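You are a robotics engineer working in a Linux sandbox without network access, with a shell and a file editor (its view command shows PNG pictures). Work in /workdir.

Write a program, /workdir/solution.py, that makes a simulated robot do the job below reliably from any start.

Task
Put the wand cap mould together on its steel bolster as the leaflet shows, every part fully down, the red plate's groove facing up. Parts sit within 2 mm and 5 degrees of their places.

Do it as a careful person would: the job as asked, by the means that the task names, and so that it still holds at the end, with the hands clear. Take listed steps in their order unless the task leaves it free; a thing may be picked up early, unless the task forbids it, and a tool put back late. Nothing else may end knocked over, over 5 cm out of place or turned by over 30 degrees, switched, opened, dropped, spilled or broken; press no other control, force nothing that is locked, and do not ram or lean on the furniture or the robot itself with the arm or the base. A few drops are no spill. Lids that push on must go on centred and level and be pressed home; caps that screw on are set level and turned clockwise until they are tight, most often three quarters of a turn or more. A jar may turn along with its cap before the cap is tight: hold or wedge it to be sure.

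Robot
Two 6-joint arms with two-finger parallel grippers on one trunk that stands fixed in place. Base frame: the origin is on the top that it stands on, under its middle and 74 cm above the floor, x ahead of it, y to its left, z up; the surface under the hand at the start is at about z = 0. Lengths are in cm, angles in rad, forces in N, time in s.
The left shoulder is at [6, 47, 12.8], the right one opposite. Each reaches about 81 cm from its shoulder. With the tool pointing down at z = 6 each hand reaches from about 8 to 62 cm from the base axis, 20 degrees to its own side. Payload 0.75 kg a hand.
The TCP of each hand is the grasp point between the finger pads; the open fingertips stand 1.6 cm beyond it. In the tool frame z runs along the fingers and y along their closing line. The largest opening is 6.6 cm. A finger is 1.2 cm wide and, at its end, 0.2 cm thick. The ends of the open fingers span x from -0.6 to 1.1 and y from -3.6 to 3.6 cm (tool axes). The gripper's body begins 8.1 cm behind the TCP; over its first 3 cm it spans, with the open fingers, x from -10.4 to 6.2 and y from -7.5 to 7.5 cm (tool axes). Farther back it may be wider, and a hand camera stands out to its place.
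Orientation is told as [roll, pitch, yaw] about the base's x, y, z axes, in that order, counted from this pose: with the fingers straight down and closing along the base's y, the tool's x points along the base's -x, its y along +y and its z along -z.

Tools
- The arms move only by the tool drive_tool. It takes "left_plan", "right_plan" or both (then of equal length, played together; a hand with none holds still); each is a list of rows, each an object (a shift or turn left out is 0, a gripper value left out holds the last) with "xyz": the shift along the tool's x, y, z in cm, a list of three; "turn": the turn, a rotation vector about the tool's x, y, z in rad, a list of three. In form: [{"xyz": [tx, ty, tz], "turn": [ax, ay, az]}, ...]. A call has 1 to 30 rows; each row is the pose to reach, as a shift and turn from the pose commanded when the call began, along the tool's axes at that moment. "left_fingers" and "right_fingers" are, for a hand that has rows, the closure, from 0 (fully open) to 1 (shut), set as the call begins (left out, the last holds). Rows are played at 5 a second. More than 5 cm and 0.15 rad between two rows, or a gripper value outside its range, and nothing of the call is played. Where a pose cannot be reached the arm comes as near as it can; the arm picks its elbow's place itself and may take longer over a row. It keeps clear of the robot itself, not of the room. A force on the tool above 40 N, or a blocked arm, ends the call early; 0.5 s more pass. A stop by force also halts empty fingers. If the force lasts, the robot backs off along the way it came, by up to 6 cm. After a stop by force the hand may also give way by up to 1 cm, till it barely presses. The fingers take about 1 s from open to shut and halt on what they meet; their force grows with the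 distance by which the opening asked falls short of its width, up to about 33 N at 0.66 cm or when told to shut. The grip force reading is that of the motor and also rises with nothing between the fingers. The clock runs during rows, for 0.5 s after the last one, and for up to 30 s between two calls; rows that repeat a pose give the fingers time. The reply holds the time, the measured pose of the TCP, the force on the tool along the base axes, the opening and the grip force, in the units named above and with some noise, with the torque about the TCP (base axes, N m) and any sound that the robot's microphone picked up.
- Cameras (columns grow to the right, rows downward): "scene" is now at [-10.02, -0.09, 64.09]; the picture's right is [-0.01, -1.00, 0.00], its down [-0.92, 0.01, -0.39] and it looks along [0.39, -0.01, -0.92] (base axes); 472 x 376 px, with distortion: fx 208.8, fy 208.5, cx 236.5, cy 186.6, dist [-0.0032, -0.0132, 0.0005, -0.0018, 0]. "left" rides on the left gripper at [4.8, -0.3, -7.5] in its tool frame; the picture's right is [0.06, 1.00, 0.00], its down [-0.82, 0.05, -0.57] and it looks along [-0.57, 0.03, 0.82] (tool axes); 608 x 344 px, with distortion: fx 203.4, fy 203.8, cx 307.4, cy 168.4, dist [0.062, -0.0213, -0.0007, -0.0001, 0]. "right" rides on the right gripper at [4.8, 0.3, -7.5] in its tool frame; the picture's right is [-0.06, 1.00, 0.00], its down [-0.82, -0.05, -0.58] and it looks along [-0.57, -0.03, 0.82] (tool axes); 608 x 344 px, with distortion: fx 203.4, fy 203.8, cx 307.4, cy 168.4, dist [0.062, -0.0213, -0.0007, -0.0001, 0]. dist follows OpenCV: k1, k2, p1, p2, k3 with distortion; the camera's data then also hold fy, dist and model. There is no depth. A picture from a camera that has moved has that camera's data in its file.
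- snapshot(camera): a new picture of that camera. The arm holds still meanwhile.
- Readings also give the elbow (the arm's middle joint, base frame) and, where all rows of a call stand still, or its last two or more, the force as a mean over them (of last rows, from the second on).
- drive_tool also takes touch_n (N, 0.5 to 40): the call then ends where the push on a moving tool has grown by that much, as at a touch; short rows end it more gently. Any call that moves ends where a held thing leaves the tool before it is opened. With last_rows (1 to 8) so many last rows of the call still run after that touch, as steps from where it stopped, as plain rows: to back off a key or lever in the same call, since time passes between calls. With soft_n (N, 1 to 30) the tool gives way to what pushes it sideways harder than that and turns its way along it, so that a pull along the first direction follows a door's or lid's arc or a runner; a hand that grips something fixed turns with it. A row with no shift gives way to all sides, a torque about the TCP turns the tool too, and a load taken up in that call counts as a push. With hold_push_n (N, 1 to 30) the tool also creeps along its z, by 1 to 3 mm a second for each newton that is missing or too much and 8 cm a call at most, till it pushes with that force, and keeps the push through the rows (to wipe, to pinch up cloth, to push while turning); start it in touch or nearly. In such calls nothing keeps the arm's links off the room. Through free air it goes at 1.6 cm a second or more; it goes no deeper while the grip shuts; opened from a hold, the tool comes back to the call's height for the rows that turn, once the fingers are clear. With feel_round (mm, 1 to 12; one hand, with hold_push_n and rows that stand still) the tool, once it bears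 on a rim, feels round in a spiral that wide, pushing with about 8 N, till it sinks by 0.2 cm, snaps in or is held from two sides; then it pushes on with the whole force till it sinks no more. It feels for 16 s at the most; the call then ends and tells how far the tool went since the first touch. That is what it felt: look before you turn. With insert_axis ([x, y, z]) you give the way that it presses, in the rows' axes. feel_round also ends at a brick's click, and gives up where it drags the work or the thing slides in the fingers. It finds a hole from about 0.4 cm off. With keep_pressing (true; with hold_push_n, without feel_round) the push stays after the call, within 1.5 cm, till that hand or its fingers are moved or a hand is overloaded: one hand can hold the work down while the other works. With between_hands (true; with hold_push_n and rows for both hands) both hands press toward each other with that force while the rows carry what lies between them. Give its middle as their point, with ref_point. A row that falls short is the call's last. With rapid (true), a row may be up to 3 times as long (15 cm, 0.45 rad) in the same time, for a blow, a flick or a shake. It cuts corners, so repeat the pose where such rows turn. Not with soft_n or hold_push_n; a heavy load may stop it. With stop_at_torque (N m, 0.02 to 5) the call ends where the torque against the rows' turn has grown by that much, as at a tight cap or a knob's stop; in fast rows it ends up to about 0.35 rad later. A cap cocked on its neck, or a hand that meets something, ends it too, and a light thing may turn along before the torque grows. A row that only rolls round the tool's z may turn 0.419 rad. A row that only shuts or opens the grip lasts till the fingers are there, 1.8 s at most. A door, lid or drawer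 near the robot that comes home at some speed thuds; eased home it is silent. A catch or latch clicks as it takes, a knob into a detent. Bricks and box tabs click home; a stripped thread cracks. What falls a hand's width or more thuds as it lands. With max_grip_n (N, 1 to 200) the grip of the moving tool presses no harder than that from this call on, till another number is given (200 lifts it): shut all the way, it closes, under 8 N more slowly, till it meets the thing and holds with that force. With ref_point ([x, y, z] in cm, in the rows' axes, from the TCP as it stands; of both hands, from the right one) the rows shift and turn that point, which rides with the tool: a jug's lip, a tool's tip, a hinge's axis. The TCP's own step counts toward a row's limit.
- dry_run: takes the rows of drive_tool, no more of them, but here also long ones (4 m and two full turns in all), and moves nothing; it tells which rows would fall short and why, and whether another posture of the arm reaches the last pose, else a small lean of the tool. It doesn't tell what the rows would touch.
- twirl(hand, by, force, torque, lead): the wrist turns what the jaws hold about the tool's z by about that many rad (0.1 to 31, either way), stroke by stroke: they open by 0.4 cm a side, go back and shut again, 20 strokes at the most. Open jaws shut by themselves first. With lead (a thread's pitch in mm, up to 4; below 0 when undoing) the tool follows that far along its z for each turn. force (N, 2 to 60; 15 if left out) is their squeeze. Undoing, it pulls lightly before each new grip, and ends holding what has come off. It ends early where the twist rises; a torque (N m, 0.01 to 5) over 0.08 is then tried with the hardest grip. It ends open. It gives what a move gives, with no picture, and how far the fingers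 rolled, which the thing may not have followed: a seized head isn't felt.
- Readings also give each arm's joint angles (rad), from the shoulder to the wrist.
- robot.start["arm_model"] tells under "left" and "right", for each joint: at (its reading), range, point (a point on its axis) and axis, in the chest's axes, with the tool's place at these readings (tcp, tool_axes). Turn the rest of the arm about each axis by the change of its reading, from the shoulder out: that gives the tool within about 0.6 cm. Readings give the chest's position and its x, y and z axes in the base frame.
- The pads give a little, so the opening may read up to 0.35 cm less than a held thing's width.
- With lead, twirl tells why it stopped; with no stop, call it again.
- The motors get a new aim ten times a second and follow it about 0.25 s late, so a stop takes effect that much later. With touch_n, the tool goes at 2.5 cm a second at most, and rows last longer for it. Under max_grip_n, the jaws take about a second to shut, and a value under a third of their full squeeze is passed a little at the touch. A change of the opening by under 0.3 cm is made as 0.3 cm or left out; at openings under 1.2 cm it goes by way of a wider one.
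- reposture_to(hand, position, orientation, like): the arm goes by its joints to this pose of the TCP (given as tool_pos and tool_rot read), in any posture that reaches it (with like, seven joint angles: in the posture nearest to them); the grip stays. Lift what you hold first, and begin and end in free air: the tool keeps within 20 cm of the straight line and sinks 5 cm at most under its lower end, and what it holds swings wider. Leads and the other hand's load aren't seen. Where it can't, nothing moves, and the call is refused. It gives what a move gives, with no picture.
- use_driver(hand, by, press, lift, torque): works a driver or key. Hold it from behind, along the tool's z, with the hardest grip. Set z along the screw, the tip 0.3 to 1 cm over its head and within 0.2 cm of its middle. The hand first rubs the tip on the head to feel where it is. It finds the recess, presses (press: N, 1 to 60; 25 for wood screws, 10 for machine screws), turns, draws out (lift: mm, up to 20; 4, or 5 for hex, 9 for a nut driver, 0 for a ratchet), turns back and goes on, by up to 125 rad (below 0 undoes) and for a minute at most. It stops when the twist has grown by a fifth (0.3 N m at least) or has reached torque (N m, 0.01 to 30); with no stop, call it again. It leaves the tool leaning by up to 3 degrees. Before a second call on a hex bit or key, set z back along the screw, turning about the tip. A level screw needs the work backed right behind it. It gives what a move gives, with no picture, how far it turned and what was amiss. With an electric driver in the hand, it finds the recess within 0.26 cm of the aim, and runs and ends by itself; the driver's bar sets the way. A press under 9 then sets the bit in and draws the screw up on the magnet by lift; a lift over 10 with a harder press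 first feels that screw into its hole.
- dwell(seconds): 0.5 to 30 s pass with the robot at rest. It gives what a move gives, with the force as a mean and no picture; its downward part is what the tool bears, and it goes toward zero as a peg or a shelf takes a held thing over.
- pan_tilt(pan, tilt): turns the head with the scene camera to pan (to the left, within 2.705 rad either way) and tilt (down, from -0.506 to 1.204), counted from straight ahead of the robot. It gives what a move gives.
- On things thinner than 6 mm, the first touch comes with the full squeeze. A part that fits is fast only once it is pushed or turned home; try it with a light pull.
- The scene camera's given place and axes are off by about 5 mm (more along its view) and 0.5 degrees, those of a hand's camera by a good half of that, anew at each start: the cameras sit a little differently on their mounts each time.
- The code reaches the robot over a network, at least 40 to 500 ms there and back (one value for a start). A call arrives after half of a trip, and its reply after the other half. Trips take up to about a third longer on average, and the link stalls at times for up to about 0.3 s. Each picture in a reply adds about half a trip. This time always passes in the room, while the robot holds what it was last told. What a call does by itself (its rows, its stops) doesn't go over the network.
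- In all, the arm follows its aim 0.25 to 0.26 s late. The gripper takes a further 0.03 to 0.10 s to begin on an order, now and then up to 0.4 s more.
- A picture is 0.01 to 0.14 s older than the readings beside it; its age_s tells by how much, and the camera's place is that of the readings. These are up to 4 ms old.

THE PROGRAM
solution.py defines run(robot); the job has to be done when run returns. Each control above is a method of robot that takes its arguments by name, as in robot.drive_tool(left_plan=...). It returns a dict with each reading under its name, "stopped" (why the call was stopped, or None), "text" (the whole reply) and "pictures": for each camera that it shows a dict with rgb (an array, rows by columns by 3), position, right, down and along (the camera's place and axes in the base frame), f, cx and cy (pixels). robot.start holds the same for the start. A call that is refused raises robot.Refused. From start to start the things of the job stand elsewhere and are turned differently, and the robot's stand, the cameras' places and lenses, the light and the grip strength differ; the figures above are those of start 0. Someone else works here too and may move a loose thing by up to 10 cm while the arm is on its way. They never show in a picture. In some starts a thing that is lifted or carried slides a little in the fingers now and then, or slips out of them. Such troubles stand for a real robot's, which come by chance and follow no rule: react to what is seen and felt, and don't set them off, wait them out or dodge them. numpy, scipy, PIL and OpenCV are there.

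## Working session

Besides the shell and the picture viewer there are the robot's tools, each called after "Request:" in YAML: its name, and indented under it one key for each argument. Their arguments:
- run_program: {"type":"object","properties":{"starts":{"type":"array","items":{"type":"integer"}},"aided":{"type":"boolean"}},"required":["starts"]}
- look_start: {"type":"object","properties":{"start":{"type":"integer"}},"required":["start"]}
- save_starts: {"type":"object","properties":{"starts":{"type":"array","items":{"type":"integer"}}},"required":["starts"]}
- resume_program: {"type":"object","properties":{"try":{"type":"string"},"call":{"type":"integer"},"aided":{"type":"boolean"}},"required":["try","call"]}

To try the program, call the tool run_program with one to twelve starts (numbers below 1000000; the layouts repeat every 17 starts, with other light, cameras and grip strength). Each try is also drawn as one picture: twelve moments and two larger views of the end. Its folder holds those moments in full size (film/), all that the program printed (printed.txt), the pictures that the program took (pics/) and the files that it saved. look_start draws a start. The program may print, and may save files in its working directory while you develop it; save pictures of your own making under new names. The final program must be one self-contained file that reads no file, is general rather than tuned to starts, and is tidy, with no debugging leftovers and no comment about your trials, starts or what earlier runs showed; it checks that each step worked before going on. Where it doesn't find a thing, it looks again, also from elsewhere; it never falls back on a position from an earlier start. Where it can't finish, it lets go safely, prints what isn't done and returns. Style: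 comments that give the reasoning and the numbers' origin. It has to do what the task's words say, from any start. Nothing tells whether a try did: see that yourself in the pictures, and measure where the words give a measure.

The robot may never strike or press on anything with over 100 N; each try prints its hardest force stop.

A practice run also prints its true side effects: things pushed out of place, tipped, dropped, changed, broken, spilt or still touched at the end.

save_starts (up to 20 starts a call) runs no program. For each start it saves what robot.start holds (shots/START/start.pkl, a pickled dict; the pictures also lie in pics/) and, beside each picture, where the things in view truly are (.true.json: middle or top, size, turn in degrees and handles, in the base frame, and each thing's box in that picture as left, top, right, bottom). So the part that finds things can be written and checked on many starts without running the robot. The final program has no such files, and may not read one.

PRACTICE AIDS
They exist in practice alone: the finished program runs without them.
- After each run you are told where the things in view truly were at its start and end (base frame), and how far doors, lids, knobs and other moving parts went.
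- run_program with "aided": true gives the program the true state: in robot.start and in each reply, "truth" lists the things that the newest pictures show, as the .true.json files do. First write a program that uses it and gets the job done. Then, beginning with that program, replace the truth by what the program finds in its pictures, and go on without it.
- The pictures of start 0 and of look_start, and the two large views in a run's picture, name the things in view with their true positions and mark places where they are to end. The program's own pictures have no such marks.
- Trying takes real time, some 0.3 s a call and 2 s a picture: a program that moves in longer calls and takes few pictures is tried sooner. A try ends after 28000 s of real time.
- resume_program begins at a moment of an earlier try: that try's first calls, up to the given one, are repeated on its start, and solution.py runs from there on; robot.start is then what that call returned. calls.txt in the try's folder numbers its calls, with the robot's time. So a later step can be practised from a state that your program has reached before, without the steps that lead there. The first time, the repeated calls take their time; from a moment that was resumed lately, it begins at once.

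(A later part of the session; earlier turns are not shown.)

```bash
cd /workdir && cat src/p3_arm.py src/p4_world.py src/p5_plan.py
```

```text
# ----------------------------------------------------------------------------------------------
# The arms
# ----------------------------------------------------------------------------------------------

# Links and joint ranges as in robot.start["arm_model"]: waist, shoulder, elbow, forearm roll,
# wrist pitch, tool roll.  The upper arm is bent by BEND at the elbow.  The ranges leave room
# for the joints' lag and keep away from the stretched elbow and wrist; past a waist angle of
# 1.35, dry_run reports that the arm would meet the robot's body.
UPPER_ARM, FOREARM, HAND, BEND = 30.594, 30.0, 20.0, 0.1974
LOWEST = np.array([-1.3, -1.6, 0.45, -2.4, 0.2, -3.0])
HIGHEST = np.array([1.335, 1.18, 2.95, 2.4, 2.15, 3.0])
DOWN = frame(np.diag([-1.0, 1.0, -1.0]))        # the tool's axes at roll = pitch = yaw = 0

# The joints are springs with friction.  Measured from commands against readings: stiffness in
# N m / rad, half the dead band in rad, and how far the arm's own weight pulls each joint, in rad
# for each kg m that it bears.
STIFFNESS = np.array([100, 115, 200, 33, 67, 60])
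DEAD_BAND = np.array([0.003, 0.010, 0.007, 0.003, 0.004, 0.004])
DEAD_BAND_GROWTH = np.array([0, 0.013, 0.002, 0, 0, 0])
DROOP = np.array([0, 0.032, 0, 0.05, 0.05, 0])
# How far each kind of error may be expected to go: the joints' zeros (rad), the give of shoulder,
# elbow and wrist that the motors do not see (rad / kg m), the arm's foot, and the camera's mount.
ERROR_SIZES = np.array([0.04] * 6 + [0.03, 0.06, 0.2] + [0.3] * 3 + [0.01] * 3 + [0.03] * 3 + [0.004] * 3)


def tool_at(x, y, z, yaw=0.0, lean=0.0):
    """A tool pose; a positive lean puts the wrist toward the hand camera's side."""
    return lying_at(x, y, z, yaw) @ turn('y', -lean) @ DOWN


def leeway(q):
    """How far the joints are from the nearest end of their ranges."""
    return min((q - LOWEST).min(), (HIGHEST - q).min())


def twists_about(T):
    """The six small motions along and about the axes of T, as rows (velocity at the origin, spin)."""
    axes = T[:3, :3].T
    return np.block([[axes, np.zeros((3, 3))], [np.cross(T[:3, 3], axes), axes]])


class Arm:
    """One arm: its kinematics, its calibration, and a driver that makes up for the joints' lag."""

    def __init__(self, robot, side):
        self.robot, self.side = robot, side
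        self.mirror = -1 if side == 'left' else 1
        self.shoulder = shift(6, -47 * self.mirror, 12.8)
        self.errors = np.zeros(len(ERROR_SIZES))
        self.load = 0.0
        self.held, self.grip = None, None       # the thing in the fingers and its pose in the tool frame
        self.read(robot.start)
        self.picture = picture = robot.start['pictures'][side]
        self.told_mount = inverse(self.chain(self.q)[-1]) @ camera_pose(picture)
        self.mount = self.told_mount
        self.find_mount(picture)
        # For each joint: the estimated offset of its command and its dead band, and their covariance.
        self.slack = np.c_[np.zeros(6), DEAD_BAND]
        self.doubt = np.array([np.diag([0.005, 0.002]) ** 2] * 6)
        self.heading = np.zeros(6)
        self.aim = self.q + 0.6 * self.lag(self.q, self.heading)       # friction holds part of the droop

    def find_mount(self, picture):
        """The camera sits some millimetres off its nominal place; the open fingers show by how much."""
        found = search(View(picture, self.told_mount), FingerEdges(), np.eye(4), spread([0.3] * 3 + [0.003] * 3, self.told_mount),
                       (), 22, [shift(z=z) for z in (-0.5, 0, 0.5)])
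        self.mount_found = found.support > 0.85
        if self.mount_found:
            self.mount = inverse(found.pose) @ self.told_mount

    # Kinematics

    def chain(self, q):
        """The frames of the six joints and of the tool, for ideal links."""
        waist = self.shoulder @ turn('z', self.mirror * q[0])
        upper = waist @ turn('y', q[1] + BEND)
        elbow = upper @ shift(z=UPPER_ARM) @ turn('y', q[2] - BEND)
        forearm = elbow @ shift(z=FOREARM) @ turn('z', self.mirror * q[3])
        wrist = forearm @ turn('y', q[4])
        tool = wrist @ shift(z=HAND) @ turn('z', self.mirror * q[5])
        return waist, upper, elbow, forearm, wrist, tool

    def unchain(self, tool):
        """The joint angles that put the ideal tool there, or as near as the stretched arm gets."""
        x, y, z = tool[:3, 3] - tool[:3, 2] * HAND - self.shoulder[:3, 3]
        cosine = (x * x + y * y + z * z - UPPER_ARM ** 2 - FOREARM ** 2) / (2 * UPPER_ARM * FOREARM)
        waist, knee = math.atan2(y, x), math.acos(min(1.0, max(-1.0, cosine)))
        upper = math.atan2(math.hypot(x, y), z) - math.atan2(FOREARM * math.sin(knee), UPPER_ARM + FOREARM * math.cos(knee))
        M = (turn('z', waist) @ turn('y', upper + knee))[:3, :3].T @ tool[:3, :3]
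        return np.array([self.mirror * waist, upper - BEND, knee + BEND, self.mirror * math.atan2(M[1, 2], M[0, 2]),
                         math.acos(min(1.0, max(-1.0, M[2, 2]))), self.mirror * math.atan2(M[2, 1], -M[2, 0])])

    def moments(self, q, load):
        """The kg m that gravity puts on each joint: of the arm's own weight, and of the load."""
        upper, fore = math.sin(q[1] + BEND), math.sin(q[1] + q[2])
        hand = fore * math.cos(q[4]) + math.cos(q[1] + q[2]) * math.sin(q[4]) * math.cos(q[3])
        roll, pitch = fore * math.sin(q[4]) * -math.sin(q[3]), hand
        own = np.array([0, 0.63 * upper + 0.35 * fore + 0.09 * hand, 0.35 * fore + 0.09 * hand, 0.09 * roll, 0.09 * pitch, 0])
        return own, load * np.array([0, 0.31 * upper + 0.3 * fore + 0.21 * hand, 0.3 * fore + 0.21 * hand, 0.21 * roll, 0.21 * pitch, 0])

    def true_angles(self, q, load):
        angles = q + self.errors[:6]
        angles[[1, 2, 4]] += self.errors[6:9] * sum(self.moments(q, load))[[1, 2, 4]]
        return angles

    def foot(self):
        return self.shoulder @ motion(self.errors[9:15]) @ inverse(self.shoulder)

    def tool(self, q=None):
        """Where the tool truly is at these readings."""
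        return self.foot() @ self.chain(self.true_angles(self.q if q is None else q, self.load))[-1]

    def angles_for(self, tool, load=None):
        """The readings at which the tool truly is there."""
        load = self.load if load is None else load
        q = wanted = self.unchain(inverse(self.foot()) @ tool)
        for _ in range(2):
            q = q + wanted - self.true_angles(q, load)
        return q

    def joint_twists(self, frames):
        spins = np.array([T[:3, k] for T, k in zip(frames, (2, 1, 1, 2, 1, 2))])
        spins[[0, 3, 5]] *= self.mirror
        return np.c_[np.cross([T[:3, 3] for T in frames], spins), spins]

    def camera(self, q, load):
        """Where the camera truly is, and the twist that each of the errors gives it."""
        frames = self.foot() @ self.chain(self.true_angles(q, load))
        tips = frames[-1] @ shift(z=TIP)
        joints = self.joint_twists(frames)
        give = joints[[1, 2, 4]] * sum(self.moments(q, load))[[1, 2, 4], None]
        pose = tips @ motion(self.errors[15:]) @ shift(z=-TIP) @ self.mount
        return pose, np.vstack([joints, give, twists_about(self.shoulder), twists_about(tips)])

    def look(self):
        picture = self.robot.snapshot(camera=self.side)['pictures'][self.side]
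        if not self.mount_found and self.opening > OPEN - 0.05:
            self.find_mount(picture)
        self.q = self.unchain(camera_pose(picture) @ inverse(self.told_mount))
        return self.view_of(picture)

    def view_of(self, picture):
        note('look', self.side, self.q, self.load, self.opening, self.errors.copy(), self.mount)
        return View(picture, self.camera(self.q, self.load)[0], finger_bodies(self.tool(), self.opening))

    def preview(self, q):
        """The view that the open hand would have at these readings; only its geometry counts."""
        return View(self.picture, self.camera(q, 0.0)[0], finger_bodies(self.tool(q), OPEN))

    # Driving

    def read(self, reply):
        rotation = Rotation.from_euler('xyz', reply[self.side + '_tool_rot']).as_matrix()
        self.q = self.unchain(frame(rotation, reply[self.side + '_tool_pos']) @ DOWN)
        self.opening, self.posture = reply[self.side + '_gripper_width'], reply[self.side + '_joint angles']

    def lag(self, q, heading):
        """How far the command has to lead each joint at q to move it along its heading."""
        own, load = self.moments(q, self.load)
        band = self.slack[:, 1] + DEAD_BAND_GROWTH * np.abs(own + load)
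        return self.slack[:, 0] + heading * band - DROOP * own - 9.8 * load / STIFFNESS

    def plan_of(self, aims):
        back = inverse(self.chain(self.aim)[-1])
        rows, spin = [], np.zeros(3)
        for aim in aims:
            step = step_of(back @ self.chain(aim)[-1])
            # Past half a turn the rotation vector has to grow on rather than flip.
            spin = min(step[3:], step[3:] - 2 * math.pi * unit(step[3:]), key=lambda v: length(v - spin))
            rows.append({'xyz': step[:3].tolist(), 'turn': spin.tolist()})
        return {self.side + '_plan': rows}

    def can_follow(self, path):
        """Asks the robot whether the path keeps clear of its own body and its other arm."""
        path = [path[k] for k in np.unique(np.linspace(0, len(path) - 1, 24).round().astype(int))]
        reply = self.robot.dry_run(**self.plan_of([q + self.lag(q, 0) for q in path]))
        return not any('fall short' in key for key in reply)

    def send(self, aims, **options):
        """Plays the commanded joint angles as rows, in steps of under 5 cm and 0.15 rad."""
        rows, last = [], self.aim
        for aim in aims:
            step = step_of(inverse(self.chain(last)[-1]) @ self.chain(aim)[-1])
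            count = int(max(length(step[:3]) / 4.5, length(step[3:]) / 0.13)) + 1
            rows += list(np.linspace(last, aim, count + 1)[1:])
            last = aim
        for k in range(0, len(rows), 22):       # 22 rows turn by less than half a turn
            reply = self.robot.drive_tool(**self.plan_of(rows[k:k + 22]), **options)
            self.read(reply)
            self.aim = rows[k:k + 22][-1]
            short = [str(reply[key]) for key in reply if 'out of reach' in key]
            if reply['stopped'] or short:
                # The robot has dropped the rest of the rows and commands about where it stands.
                self.aim, self.heading = self.q.copy(), np.zeros(6)
                self.doubt[:, 0, 0] += 0.005 ** 2
                raise Trouble(f"the {self.side} arm was stopped: {reply['stopped'] or short[0]}")

    def anchor(self):
        """Rows count from the last command, which no reading tells.  Only reposture_to takes an
        absolute pose, so it is used, in free air and on the spot, to make that command known."""
        self.heading, self.slack[:, 0] = np.zeros(6), 0
        self.aim = self.q + self.lag(self.q, self.heading)
        pose = self.chain(self.aim)[-1] @ DOWN
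        self.read(self.robot.reposture_to(hand=self.side, position=pose[:3, 3].tolist(), like=list(self.posture),
                                          orientation=Rotation.from_matrix(pose[:3, :3]).as_euler('xyz').tolist()))
        self.doubt = np.array([np.diag([0.003, 0.002]) ** 2] * 6)

    def follow(self, path, free=True):
        """Takes the joints along a path of readings.  A joint that need not move keeps its command,
        so that friction holds it.  In free air, what a joint misses corrects the model of its lag."""
        start, at, aims = self.q, self.q, []
        used = np.zeros(6, bool)
        for goal in path:
            moves = np.abs(goal - at) > 0.0007
            heading = np.where(moves, np.sign(goal - at), self.heading)
            if not aims and (heading != self.heading).any():
                aims.append(np.where(moves, at + self.lag(at, 0.8 * heading), self.aim))    # takes up the slack
            self.heading, at, used = heading, np.where(moves, goal, at), used | moves
            aims.append(np.where(used, at + self.lag(at, heading), self.aim))
        self.send(aims + aims[-1:])
        note('follow', self.side, start, at, self.q, self.aim, self.heading, self.slack.copy(), self.load, free)
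        travel = np.abs(self.q - start)
        for j in np.flatnonzero(used & free):
            miss = at[j] - self.q[j] + 0.001 * self.heading[j] * (travel[j] < 0.0004)
            self.doubt[j] += np.diag([0.0007 ** 2 + min(0.01 * travel.max(), 0.003) ** 2, 0.0002 ** 2])
            H = np.array([1, self.heading[j]])
            gain = self.doubt[j] @ H / (H @ self.doubt[j] @ H + min(0.0015 + 0.02 * travel[j], 0.004) ** 2)
            self.slack[j] += gain * np.clip(miss, -0.015, 0.015)
            self.doubt[j] -= np.outer(gain, H @ self.doubt[j])

    def move(self, tool, pitch=1.0, free=True):
        """Takes the tool straight there, slowing down toward the end."""
        here = self.tool()
        step = step_of(inverse(here) @ tool)
        count = int(max(length(step[:3]) / pitch, length(step[3:]) / 0.05)) + 2
        shares = np.sin(np.linspace(0, math.pi / 2, count + 1)[1:])
        self.follow([self.angles_for(here @ motion(step * share)) for share in shares], free)

    def step_down(self, tool, free=True):
        """One short step.  The shoulder never goes back: crossing its dead band, which is worth
        2 cm at the tool, would upset the other joints."""
        q = self.angles_for(tool)
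        if self.heading[1] > 0 and q[1] - self.q[1] > -0.012:
            q[1] = max(q[1], self.q[1])
        self.follow([q], free)

    def holds(self):
        """The pads give, so the opening reads up to 0.35 cm less than the held thing's width."""
        return self.held is not None and self.opening > self.held.shape.width - 0.45

    def set_fingers(self, opening):
        rows = 3 + round(4 * abs(opening - self.opening) / OPEN)
        self.send([self.aim] * rows, **{self.side + '_fingers': float(np.clip(1 - opening / OPEN, 0, 1))})


# ----------------------------------------------------------------------------------------------
# Calibration
# ----------------------------------------------------------------------------------------------

class Calibration:
    """Finds the arms' errors and the places of the flat things that best explain all sightings."""

    def __init__(self, arms):
        self.arms, self.sightings = list(arms), []
        self.marks = {}         # thing -> the Thing that stands for it where it lay when it was sighted

    def count(self, arm):
        return sum(sighting[0] is arm for sighting in self.sightings)

    def add(self, arm, view, thing, found):
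        mark = self.marks.setdefault(thing, Thing(thing.shape, thing.pose))
        # No single picture is trusted beyond 0.3 mm and 0.1 degrees: the model is no better.
        covariance = np.linalg.inv(found.information + 1e-3 * np.eye(6)) + np.diag([0.03] * 3 + [0.002] * 3) ** 2
        self.sightings.append((arm, arm.q, arm.load, mark, inverse(view.pose) @ found.pose, np.linalg.inv(covariance)))

    def forget(self, thing):
        self.marks.pop(thing, None)

    def solve(self):
        marks = list(dict.fromkeys(sighting[3] for sighting in self.sightings))
        n = len(ERROR_SIZES)
        first = n * len(self.arms)
        for _ in range(3):
            H = np.diag(np.r_[np.tile(ERROR_SIZES, len(self.arms)), np.tile([1.0, 1.0, 0.05], len(marks))] ** -2)
            g = np.r_[np.concatenate([-arm.errors / ERROR_SIZES ** 2 for arm in self.arms]), np.zeros(3 * len(marks))]
            for k, (arm, q, load, mark, seen, weight) in enumerate(self.sightings):
                camera, twists = arm.camera(q, load)
                pose = camera @ seen
                miss = step_of(inverse(pose) @ mark.pose)
                J = np.zeros((6, len(g)))
                a, m = n * self.arms.index(arm), first + 3 * marks.index(mark)
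                J[:3, a:a + n] = ((twists[:, :3] + np.cross(twists[:, 3:], pose[:3, 3])) @ pose[:3, :3]).T
                J[3:, a:a + n] = (twists[:, 3:] @ pose[:3, :3]).T
                J[[0, 1, 5], [m, m + 1, m + 2]] = -1
                weight = weight / math.sqrt(1 + miss @ weight @ miss / 12)      # a wrong fit must not rule
                H += J.T @ weight @ J
                g += J.T @ weight @ miss
            step = np.linalg.solve(H, g)
            for k, arm in enumerate(self.arms):
                arm.errors += step[n * k:n * k + n]
            for mark, (x, y, yaw) in zip(marks, step[first:].reshape(-1, 3)):
                mark.pose = mark.pose @ lying_at(x, y, 0, yaw)
        for thing, mark in self.marks.items():
            thing.pose = mark.pose


# ----------------------------------------------------------------------------------------------
# Planning: what stands in the way, how to get somewhere, where to look from, how to grip
# ----------------------------------------------------------------------------------------------

TABLE = (block((-60, 120), (-120, 120), (-5, 0)), np.eye(4))
# The trunk with its foot, and round each shoulder the room that the robot's guard keeps free.
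ROBOT = [(drum([(6, 0), (6, 2), (3.5, 3), (3.5, 60)]), np.eye(4))] + [
    (drum([(10.5, 0), (10.5, 17)]), shift(6, y)) for y in (-47, 47)]
FOREARM_SKIN = np.vstack([circle(0, 0, -z, 3.2, 8)[:, :3] for z in np.arange(-3, 16, 2.0)])
PINCH = np.array([0.42, 0, 0.9])        # the middle of the pads' last 1.5 cm, where things are held
HOVER = 4.5                             # the open hand takes its last look this far above its grip


def opening_for(shape):
    return min(OPEN, shape.width + 1.4)


def hand_hold(shape, around, lean, deeper=0.0):
    """The tool's pose in the frame of the shape that it grips."""
    return tool_at(0, 0, shape.hold, around, lean) @ shift(*-PINCH) @ shift(z=deeper)


class Planner:
    def __init__(self, robot):
        self.arms = [Arm(robot, 'right'), Arm(robot, 'left')]
        self.things = []
        self.screens = []       # bodies that stand in the way but are never fitted

    def bodies(self, *but):
        held = [arm.held for arm in self.arms]
        return [body for thing in self.things if thing not in but and thing not in held for body in thing.bodies()]

    def hand_points(self, arm, q, opening, grip=None, shape=None):
        frames = arm.foot() @ arm.chain(arm.true_angles(q, arm.load))
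        skin = [PALM_SKIN, finger_skin(opening)] + ([] if grip is None else [moved(grip, shape.skin)])
        return np.vstack([moved(frames[-1], np.vstack(skin)), moved(frames[3], FOREARM_SKIN)])

    def room(self, arm, q, opening, *but):
        """The empty hand's clearance at these joint angles."""
        return clearance(self.hand_points(arm, q, opening), self.bodies(*but) + self.screens + ROBOT + [TABLE])

    # Travelling

    def routes(self, arm, goal):
        """Joint paths to the goal that keep clear of things, the lowest and shortest first:
        straight up, across, and straight down."""
        bodies = self.bodies() + self.screens + [TABLE]

        def points(q):
            return self.hand_points(arm, q, arm.opening, arm.grip, arm.held and arm.held.shape)

        def raised(q, height):
            rise = max(0.0, height - points(q)[:, 2].min())
            above = arm.angles_for(shift(z=rise) @ arm.tool(q))
            return above if leeway(above) > 0 else q - (0, rise / 50, 0, 0, 0, 0)

        def leg(a, b):
            count = max(np.abs(b - a).max() / 0.09, length((arm.tool(a) - arm.tool(b))[:3, 3]) / 2.5)
            shares = (1 - np.cos(np.linspace(0, math.pi, int(1.3 * count) + 3)[1:])) / 2
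            return [a + (b - a) * share for share in shares] if count > 0.05 else []

        def clear(path, room):
            return all(clearance(P, bodies) > room and clearance(P, ROBOT) > -0.5 for P in map(points, path[::2]))

        end = arm.angles_for(goal)
        leaving, arriving = (min(1.8, 0.7 * clearance(points(q), bodies) - 0.1) for q in (arm.q, end))
        if length((arm.tool() - goal)[:3, 3]) < 9 and np.abs(end - arm.q).max() < 0.7:
            if clear(leg(arm.q, end), min(leaving, arriving)):
                yield leg(arm.q, end) + [end]
        # A loose part that has not been seen stands 4.5 cm high at most, so crossings stay above that.
        for height, inward in (6.5, 0), (10, 0), (10, 0.5), (14, 0), (14, 1), (20, 1):
            a, b = raised(arm.q, height), raised(end, height)
            middle = raised((a + b) / 2 + inward * np.array([0, -0.35, 0.5, 0, -0.15, 0]), height)
            across = leg(a, b) if length(middle - (a + b) / 2) < 0.02 else leg(a, middle) + leg(middle, b)
            if leeway(middle) > -0.01 and clear(across, 1.8) and clear(leg(arm.q, a), leaving) and clear(leg(b, end), arriving):
                yield leg(arm.q, a) + across + leg(b, end) + [end]

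    def in_the_way(self, arm):
        return length((arm.tool() - self.rest(arm))[:3, 3]) > 6

    def travel(self, arm, goal):
        for other in self.arms:
            if other is not arm and self.in_the_way(other):
                self.drive(other, self.rest(other))
        self.drive(arm, goal)

    def park(self):
        for arm in self.arms:
            if self.in_the_way(arm):
                self.drive(arm, self.rest(arm))

    def drive(self, arm, goal):
        for path in itertools.islice(self.routes(arm, goal), 3):
            if arm.can_follow(path):
                return arm.follow(path)
        raise NoWay(f'no clear way for the {arm.side} arm')

    @staticmethod
    def rest(arm):
        """Where an arm waits, out of the other's way and of the scene camera's view of the table."""
        return tool_at(24, -56 * arm.mirror, 22, -0.4 * arm.mirror)

    # Looking

    def vantage(self, arm, point, distance, slant, bearing):
        """A tool pose from which the camera sees the point, that far off and about that far from
        straight above.  bearing is the wanted way from the point to the camera."""
        options = []
        # The fingers cover the sides of the picture's lower half.
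        rays = unit(np.array([(0, 0, 1), (0, -0.42, 1), (-0.55, -0.45, 1), (0.55, -0.45, 1)])) @ arm.mount[:3, :3].T
        for yaw, lean, ray in itertools.product(np.arange(-180, 180, 20) * DEG, np.array([-30, -18, -5, 10, 25]) * DEG, rays):
            tool = tool_at(0, 0, 0, yaw, lean)
            way = tool[:3, :3] @ ray
            tool[:3, 3] = point - distance * way - tool[:3, :3] @ arm.mount[:3, 3]
            q = arm.angles_for(tool)
            if leeway(q) > 0.03:
                cost = 6 * abs(math.acos(-way[2]) - slant) + 1.5 * unit(way[:2]) @ bearing
                options.append((cost + 0.6 * np.abs(q - arm.q).max() + 2 * max(0, 0.9 - q[2]), tool, q))
        for cost, tool, q in sorted(options, key=lambda option: option[0]):
            points = self.hand_points(arm, q, arm.opening)
            if points[:, 2].min() > 5.5 and clearance(points, self.bodies() + self.screens + ROBOT) > 1.6:
                return tool
        raise NoWay(f'the {arm.side} hand has no place to look from')

    # Gripping

    def reach_cost(self, arm, thing, tool, opening, rise):
        """What speaks against bringing the hand straight down to this pose; None if it cannot be."""
        low, high = arm.angles_for(tool), arm.angles_for(shift(z=rise) @ tool)
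        if min(leeway(low), leeway(high)) < 0.01 or abs(low[5] - high[5]) > 1:
            return None
        if self.room(arm, low, opening, thing) < 0.08:
            return None
        # The fingertips end just above what the thing rests on; what counts is the room beside them.
        room = min(self.room(arm, low + (high - low) * up / rise, opening, thing) for up in (0.8, 0.5 * rise, rise))
        if room < 0.15:
            return None
        return (3 * max(0, 0.9 - room) + 2 * max(0, 1.15 - min(low[2], high[2]))
                + 2 * max(0, 0.2 - min(leeway(low), leeway(high))) + 0.05 * abs(low[5]))

    def picks(self, arm, thing, lean):
        """The cheapest way to grip the thing at this lean to its axis, as (cost, hand_hold)."""
        shape, found = thing.shape, []
        level = math.atan2(thing.pose[2, 1], thing.pose[2, 0])      # turned so, the fingers close level
        for around in level + np.arange(0, 360, 15) * DEG if shape.round else (0, math.pi):
            for deeper in (0, -0.2, -0.4, -0.55):
                hold = hand_hold(shape, around, lean, deeper)
                tool = thing.pose @ hold
                if tool[2, 2] > -0.58 or abs(tool[2, 1]) > (0.4 if shape is RING else 0.13):
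                    break
                cost = self.reach_cost(arm, thing, tool, opening_for(shape), HOVER)
                if cost is not None:
                    found.append((cost - 2 * deeper + 3 * abs(tool[2, 1]), hold))
                    break
                if leeway(arm.angles_for(tool)) < 0.01:
                    break
        return min(found, key=lambda option: option[0], default=None)

    def puts(self, arm, thing, grip, goal, rise):
        """The cheapest of the goal's equal turns about its axis, as (cost, pose)."""
        shape, found = thing.shape, []
        turns = np.arange(0, 360, 15) * DEG if shape.round else (0, math.pi)
        for pose in (goal @ turn('z', angle) for angle in turns):
            tool = pose @ inverse(grip)
            if tool[2, 2] < -0.58 and abs(tool[2, 1]) < 0.2:
                # A part may be let go a little above its place, where the fingers would touch down first.
                lift = max(0.0, goal[2, 3] + shape.sunk + 0.2 - moved(tool, FINGER_TIP[:2])[:, 2].min())
                cost = self.reach_cost(arm, thing, shift(z=lift) @ tool, min(OPEN, shape.width + 0.9), max(rise - lift, 2))
                if cost is not None:
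                    found.append((cost, pose))
        return min(found, key=lambda option: option[0], default=None)

    def transfer(self, thing, goal, rise):
        """The best (arm, hand_hold) that takes the thing from where it is to the goal, or None."""
        found = []
        upright = tilt_of(thing.pose) < 50 * DEG and tilt_of(goal) < 50 * DEG
        leans = (-12, -20, -27, -4, -35, 6, 16, 26, -44, 36, 45) if upright else range(-175, 180, 5)
        for arm, lean in itertools.product(self.arms, np.array(leans) * DEG):
            # From 12 degrees the camera sees a held part from nearly above, and still sees its lower end.
            cost = 1.5 * abs(lean + 12 * DEG) * upright + 0.01 * length((thing.pose - arm.shoulder)[:2, 3])
            if found and cost > min(option[0] for option in found):
                continue
            pick = self.picks(arm, thing, lean)
            put = pick and self.puts(arm, thing, inverse(pick[1]), goal, rise)
            if put:
                found.append((cost + pick[0] + put[0], arm, pick[1]))
        return min(found, key=lambda option: option[0])[1:] if found else None
```

```bash
cd /workdir && cat src/p6_find.py
```

```text
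# ----------------------------------------------------------------------------------------------
# Finding things
# ----------------------------------------------------------------------------------------------

MAT = np.array(list(itertools.product(np.arange(0, 57, 2.0), np.arange(-56, 57, 2.0), [1.8])))
SIGHT = 36          # farther off than this, a part is under 12 pixels wide in a hand camera
# The leaflet leans back on a stand, facing the robot; its origin is the middle of its lower edge.
LEAFLET_LEAN = shift(z=0.8) @ turn('x', 59 * DEG) @ shift(y=14.85)
LEAFLET_STAND = Solid([(x, y, z) for x in (-21, 21) for y, z in ((0, 0), (19.2, 0), (19.2, 26.5), (11.6, 26.5))])


def nearness(point, radius):
    return np.exp(-0.5 * ((MAT[:, :2] - point[:2]) ** 2).sum(1) / radius ** 2)


def is_level(pose):
    return tilt_of(pose) < 1e-4


def loose_fit(shape, pose, play):
    """The stiffness for a part that rests about there, give or take play cm along the table."""
    about = inverse(pose) @ shift(*moved(pose, (0, 0, shape.height / 2)))
    if shape is RING or not shape.round:        # these may lean on something
        return spread([play, play, 0.3, 0.06, 0.06, 0.05], about)
    return spread([play, play, 0.12, 0.006, 0.006, 0.15], about)


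class Finder(Planner):
    def __init__(self, robot):
        super().__init__(robot)
        self.robot = robot
        self.calibration = Calibration(self.arms)
        self.bolster, self.overview = None, None
        self.last_seen = None       # where a part was before it went missing

    def slabs(self):
        held = [arm.held for arm in self.arms]
        return [thing for thing in self.things if not thing.shape.round and thing not in held]

    def missing(self):
        return [shape for shape in KIT if sum(thing.shape is shape for thing in self.things) < KIT[shape]]

    def lose(self, thing):
        self.things.remove(thing)
        self.calibration.forget(thing)
        self.last_seen = thing.middle()

    def survey(self):
        for arm in self.arms:
            arm.anchor()
        self.scan_table([LEAFLET, RACK, BOLSTER, RED, GOLD, BLUE, SILVER, BOARD], [0.8])
        self.bolster = next((thing for thing in self.things if thing.shape is BOLSTER), None)
        if self.bolster is None or not self.screens:
            raise Trouble('the bolster and the leaflet were not both found')
        for arm in self.arms[::-1]:
            self.calibrate(arm)
        self.find_missing()

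    # The big things

    def scan_table(self, shapes, heights):
        """Finds big things with the scene camera, to about 2 cm; plates at about these heights.
        What it does not find, it looks for again with the head turned."""
        self.park()
        for pan in (0, 0.4, -0.4):
            if not shapes:
                break
            self.robot.pan_tilt(pan=pan, tilt=1.166)
            picture = self.robot.snapshot(camera='scene')['pictures']['scene']
            note('scene')
            self.overview = View(picture, camera_pose(picture))
            shapes = [shape for shape in shapes if not self.scan_for(self.overview, shape, heights)]

    def scan_for(self, view, shape, heights):
        likeness = view.likeness(shape.tone)
        # What is known is not looked at again; the board shows only between the plates on it.
        known = [body for thing in self.slabs() if thing.shape is not BOARD for body in thing.bodies()]
        likeness[view.silhouette(known + self.screens)] = 0.5 * (shape is BOARD)
        attitudes = [LEAFLET_LEAN] if shape is LEAFLET else [shift(z=z) for z in (heights if shape.mass else [0])]
        yaws = np.arange(-120, -59, 2) if shape is LEAFLET else np.arange(-180, 180 if shape is RACK else 0, 3)
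        score, pose = max((scan(view, shape, likeness, attitude, yaws * DEG) for attitude in attitudes), key=lambda found: found[0])
        note('scan', shape.name, score, pose)
        if score < 0.8:         # true matches score from 0.95 to 1.6
            return False
        pose = fit([view], shape, pose, spread([1, 1, 0.01, 0.001, 0.001, 0.05]), (), (2, 1.5, 1.5)).pose
        if shape is LEAFLET:
            self.screens = [(LEAFLET_STAND, pose @ inverse(LEAFLET_LEAN))]
        else:
            self.things.append(Thing(shape, lying_at(*pose[:2, 3], pose[2, 3] * bool(shape.mass), yaw_of(pose)), sure=False))
        return True

    def sight(self, arm):
        """Takes a picture, measures the slabs in it, and calibrates the arm by those that lie level."""
        view = arm.look()
        for thing in sorted(self.slabs(), key=lambda t: t is not self.bolster):
            shape, others, count = thing.shape, self.bodies(thing), self.calibration.count(arm)
            stands_firm = shape in (BOLSTER, RACK) or thing.sure and is_level(thing.pose) and shape is not BOARD
            if not stands_firm and (count < 4 or thing.sure) or length((view.pose - thing.pose)[:3, 3]) > SIGHT:
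                continue
            if len(view.edges(shape, thing.pose, others)) < 0.4 * len(shape.outline):
                continue
            # The first sighting may be 45 px off, by 6 degrees and 1 cm of the readings.
            rough = count < 3 or not thing.sure
            leans = (0,) if stands_firm else (-7, 0, 7)
            variants = [lying_at(0, 0, z, yaw * DEG) @ turn('y', lean * DEG)
                        for z in (-1, 0, 1) for yaw in (-4, 0, 4) for lean in leans] if rough else [np.eye(4)]
            found = search(view, shape, thing.pose, spread([2, 2, 2, 0.1, 0.1, 0.1]), others, 45 if count < 2 else 22 if rough else 14, variants)
            note('fit', 'cal', shape.name, found.pose, found.support, step_of(inverse(thing.pose) @ found.pose))
            if found.support > (0.7 if shape is BOARD else 0.85) and found.count > 70:
                thing.sure = True
                if stands_firm:
                    self.calibration.add(arm, view, thing, found)
                    self.calibration.solve()
                    view = arm.view_of(view.picture)
                else:
                    thing.pose = self.settled(found.pose)
        for thing in self.slabs():
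            for x, y in view.pixels(moved(thing.pose, view.edges(thing.shape, thing.pose, self.bodies(thing))[:, :3])):
                cv2.circle(view.explained, (round(x), round(y)), 2, 1, -1)
        return view

    @staticmethod
    def settled(pose):
        """A slab that seems to lie about level on the mat or on the board's rails does so exactly."""
        for z in (0, RAIL_TOP):
            if tilt_of(pose) < 2.5 * DEG and abs(pose[2, 3] - z) < 0.5:
                return lying_at(*pose[:2, 3], z, yaw_of(pose))
        return pose

    def calibrate(self, arm):
        """Seven views of the bolster, in postures as different as the job will need."""
        for (x, y, z), yaw, lean in [((-3, -3, 16), 0, -10), ((0, 0, 14), -45, -25), ((0, 0, 13), -80, -25), ((0, -5, 12), -75, -18),
                                     ((-5, -4, 14), 30, 0), ((-3, -10, 14), 80, 0), ((-9, -8, 15), 0, 5)]:
            tool = tool_at(self.bolster.pose[0, 3] + x, self.bolster.pose[1, 3] + y * arm.mirror, z, yaw * arm.mirror * DEG, lean * DEG)
            q = arm.angles_for(tool)
            if leeway(q) > 0.03 and self.room(arm, q, OPEN) > 3:
                self.travel(arm, tool)
                self.sight(arm)
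        if self.calibration.count(arm) < 4:
            raise Trouble(f'the {arm.side} camera does not make out the bolster')

    # The small parts

    def sweep(self, worth):
        """Yields views of the mat.  worth tells for each point of MAT how much a look at it is
        worth; it fades with each view that shows the point, so a second look comes from elsewhere."""
        stands, shown, bodies = [], [], self.bodies() + self.screens + ROBOT
        for arm, x, y, yaw in itertools.product(self.arms, (12, 21, 30, 39, 48), range(-54, 4, 8), (-90, -45, 0, 45, 90, 135)):
            tool = tool_at(x, y * arm.mirror, 17, yaw * arm.mirror * DEG, -22 * DEG)
            q = arm.angles_for(tool)
            if leeway(q) > 0.05 and q[2] > 0.8 and self.room(arm, q, OPEN) > 3:
                view = arm.preview(q)
                near = np.linalg.norm(MAT - view.pose[:3, 3], axis=1) < SIGHT - 3
                corners = MAT[near, None] + np.array([(-1, -1, 0), (1, -1, 4), (1, 1, 0), (-1, 1, 4)])
                near[near] = view.visible(corners.reshape(-1, 3), ()).reshape(-1, 4).all(1)
                near[near] = view.visible(MAT[near] + (0, 0, 1.5), bodies) if near.any() else False
                stands.append((arm, tool))
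                shown.append(near)
        shown = np.array(shown, float)
        while (gains := shown @ worth).max() > 3:
            ways = np.array([length((arm.tool() - tool)[:3, 3]) + 10 * length((arm.tool() - tool)[:3, 0]) for arm, tool in stands])
            busy = np.array([any(self.in_the_way(other) for other in self.arms if other is not arm) for arm, tool in stands])
            best = np.argmax(gains / (40 + ways + 120 * busy))
            arm, tool = stands[best]
            seen, shown[best] = shown[best] > 0, 0
            try:
                self.travel(arm, tool)
            except NoWay:
                continue
            worth[seen] *= 0.12
            yield self.sight(arm)

    def floor(self, shape, foot, upright):
        """The height on which a part stands whose lowest point is over foot."""
        top = 0.0
        for thing in self.slabs():
            x, y, _ = moved(inverse(thing.pose), foot)
            if thing.shape is RACK and upright and shape.radius < 1.1 and any(math.hypot(x - u, y - v) < 1.6 for u, v in POCKETS):
                return POCKET_FLOOR
            for solid in thing.shape.solids:
                if solid.distance(np.array([x, y, solid.middle[2]])) < 0:
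                    top = max(top, moved(thing.pose, (x, y, solid.corners[:, 2].max()))[2])
        return top

    def resting(self, view, pixel, shape, attitude, foot):
        """The pose of a part that rests in this attitude with its middle at the pixel."""
        middle, floor = moved(attitude, (0, 0, shape.height / 2))[2], RAIL_TOP
        for _ in range(2):
            floor = self.floor(shape, view.ground(pixel, floor + middle)[0] + foot, is_level(attitude))
        return shift(*view.ground(pixel, floor + middle)[0, :2], floor) @ attitude

    def guesses(self, view):
        """The missing parts that the view may show: at each knot of edges that has a part's tone,
        the best pose for each way in which the part can rest."""
        knots = view.knots()
        points = view.ground(knots, 1.5)
        known = view.silhouette([body for thing in self.things if thing.shape.round for body in thing.bodies()] + self.screens + ROBOT)
        knots = knots[(np.linalg.norm(points - view.pose[:3, 3], axis=1) < SIGHT) & ~known[knots[:, 1], knots[:, 0]]
                      & (np.abs(points[:, :2] - (28, 0)) < (34, 60)).all(1)]
        found = []
        for shape in (shape for shape in self.missing() if shape.round):
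            like = cv2.dilate(cv2.blur(view.likeness(shape.tone), (3, 3)), np.ones((21, 21)))
            for knot, attitudes in itertools.product(knots[like[knots[:, 1], knots[:, 0]] > 0.25], shape.rests):
                best = 0.24, None, None
                place = self.resting(view, knot, shape, *attitudes[0]) @ inverse(attitudes[0][0])
                for attitude in attitudes:
                    edges = view.edges(shape, place @ attitude[0], ())[::2]
                    if len(edges) > 12:
                        score, offset = view.best_shift(*view.trace(edges, place @ attitude[0]), 14)
                        best = max(best, (score, attitude, offset), key=lambda option: option[0])
                if best[1] is not None:
                    pose = self.resting(view, knot + best[2], shape, *best[1])
                    found.append((shape, search(view, shape, pose, loose_fit(shape, pose, 1), (), 3).pose))
        return found

    def merit(self, shape, pose, views, *but):
        """How well the views show such a part there, and the widest angle between those that have
        it in sight.  A true part gets about 1; holes, hoses and their plugs stay under 0.7."""
        racks = [thing for thing in self.things if thing.shape is RACK]     # its pockets show what stands in them
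        others, total, ways = self.bodies(*but, *racks) + self.screens + ROBOT, np.zeros((2, 4)), []
        for view in views:
            if length((view.pose - pose)[:3, 3]) < SIGHT + 2:
                share = view.agreement(shape, pose, others)
                total += share
                if share[1].sum() > 15:
                    ways.append(unit((view.pose - pose)[:3, 3]))
        parallax = math.acos(min([a @ b for a, b in itertools.combinations(ways, 2)] + [1]))
        return (total[0] / (total[1] + 4)).mean() / shape.plain, parallax

    def choose(self, guesses, album, worth, least_parallax):
        """Takes the best guesses that views from different sides bear out, asks for another view
        where one is lacking, and returns the guesses that are worth keeping."""
        rated = [(*self.merit(shape, pose, album), shape, pose) for shape, pose in guesses if shape in self.missing()]
        kept, claimed = [], []
        # Of rivals for one place the best one rules, and upright is likelier than lying.
        for merit, parallax, shape, pose in sorted(rated, key=lambda guess: 0.1 * tilt_of(guess[3]) - guess[0]):
            thing, axis = Thing(shape, pose), moved(pose, np.outer((0.2, 0.5, 0.8), (0, 0, shape.height)))
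            known = [body for other in self.things if other.shape.round for body in other.bodies()]
            if merit < 0.55 or shape not in self.missing() or clearance(axis, known) < 0.3:
                continue
            note('guess', shape.name, pose, merit, parallax)
            kept.append((shape, pose))
            if merit > 0.7 and clearance(axis, claimed) > 0.3:
                claimed += thing.bodies()
                if parallax < least_parallax:
                    np.maximum(worth, 8 * nearness(thing.middle(), 1.5), out=worth)
                elif merit > 0.78:
                    self.things.append(thing)
        return kept

    def find_missing(self):
        """Sweeps the mat with the hand cameras till every part of the kit is known and measured,
        beginning where one went missing."""
        worth = np.ones(len(MAT)) + (0 if self.last_seen is None else 30 * nearness(self.last_seen, 7))
        plates = [shape for shape in self.missing() if not shape.round]
        if plates:
            self.scan_table(plates, [0.8, 3.5, 6.5])
        album, guesses = [], []
        for view in self.sweep(worth):
            album = album[-24:] + [view]
            guesses = self.choose(guesses + self.guesses(view), album, worth, 25 * DEG)
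            doubtful = [thing for thing in self.things if thing.shape in KIT and not thing.sure]
            if not doubtful and not any(shape.round for shape in self.missing()):
                return
            for thing in doubtful:
                np.maximum(worth, 0.5 * nearness(thing.middle(), 5), out=worth)
        self.choose(guesses, album, worth, 0)

    def free_spots(self, thing):
        """Places on the bare mat with room all round, in easy reach and near the thing."""
        bodies, spots = self.bodies(thing) + self.screens + ROBOT, []
        bare = cv2.erode(self.overview.likeness((0, 0, 0)), np.ones((11, 11)))       # free of hoses too
        for x, y in itertools.product(np.arange(13, 42, 2.0), np.arange(-48, 49, 2.0)):
            points = moved(shift(x, y), thing.shape.skin[::3])
            room = clearance(points, bodies)
            if room > 2 and self.overview.sample(bare, self.overview.pixels(points * (1, 1, 0))[None]).min() > 0.2:
                spots.append((0.03 * length(thing.pose[:2, 3] - (x, y)) - room + 0.1 * max(0, 19 - x), x, y))
        chosen = []
        for cost, x, y in sorted(spots):
            if all(math.hypot(x - u, y - v) > 5 for u, v in chosen):
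                chosen.append((x, y))
        return chosen[:8]

    # Close looks

    def relocate(self, arm, thing):
        """Finds the thing again from close by; someone may have moved it meanwhile."""
        view, shape = arm.look(), thing.shape
        variants = [np.eye(4)] if shape is not RING else [
            turn(axis, angle * DEG) for axis, angle in (('x', 0), ('x', -8), ('x', 8), ('y', -8), ('y', 8))]
        found = search(view, shape, thing.pose, loose_fit(shape, thing.pose, 0.6), self.bodies(thing), 14, variants)
        merit = self.merit(shape, found.pose, [view], thing)[0] if shape.round else found.support - 0.15
        note('fit', 'pre', shape.name, found.pose, found.support, step_of(inverse(thing.pose) @ found.pose), merit)
        if merit < 0.55:        # from so near, a part scores over 0.7 and an empty place under 0.3
            self.lose(thing)
            raise Trouble(f'the {shape.name} is not where it was')
        self.calibration.forget(thing)
        thing.pose = found.pose
        return view

    def see_grip(self, arm, view):
        """Measures how the held thing sits in the fingers, where it may have slid or swung."""
        shape = arm.held.shape
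        if not arm.holds():
            raise Trouble(f'the {shape.name} has slipped out of the fingers')
        pinch, expected = inverse(arm.grip) @ shift(*PINCH), arm.tool() @ arm.grip
        found = search(view, shape, expected, spread([0.15, 0.06, 0.15, 0.01, 0.03, 0.01], pinch), (), 5)
        if found.support < 0.8:
            swings = [pinch @ shift(z=z) @ turn('y', angle * DEG) @ inverse(pinch) for angle in range(-24, 25, 6) for z in (0, 0.5)]
            slid = search(view, shape, expected, spread([0.5, 0.06, 0.5, 0.01, 0.25, 0.01], pinch), (), 18, swings)
            found = slid if slid.support > found.support + 0.1 else found
        note('fit', 'grip', shape.name, found.pose, found.support, step_of(inverse(expected @ pinch) @ found.pose @ pinch))
        arm.grip = inverse(arm.tool()) @ found.pose
        view.fingers += [(solid, found.pose) for solid in shape.solids]
```

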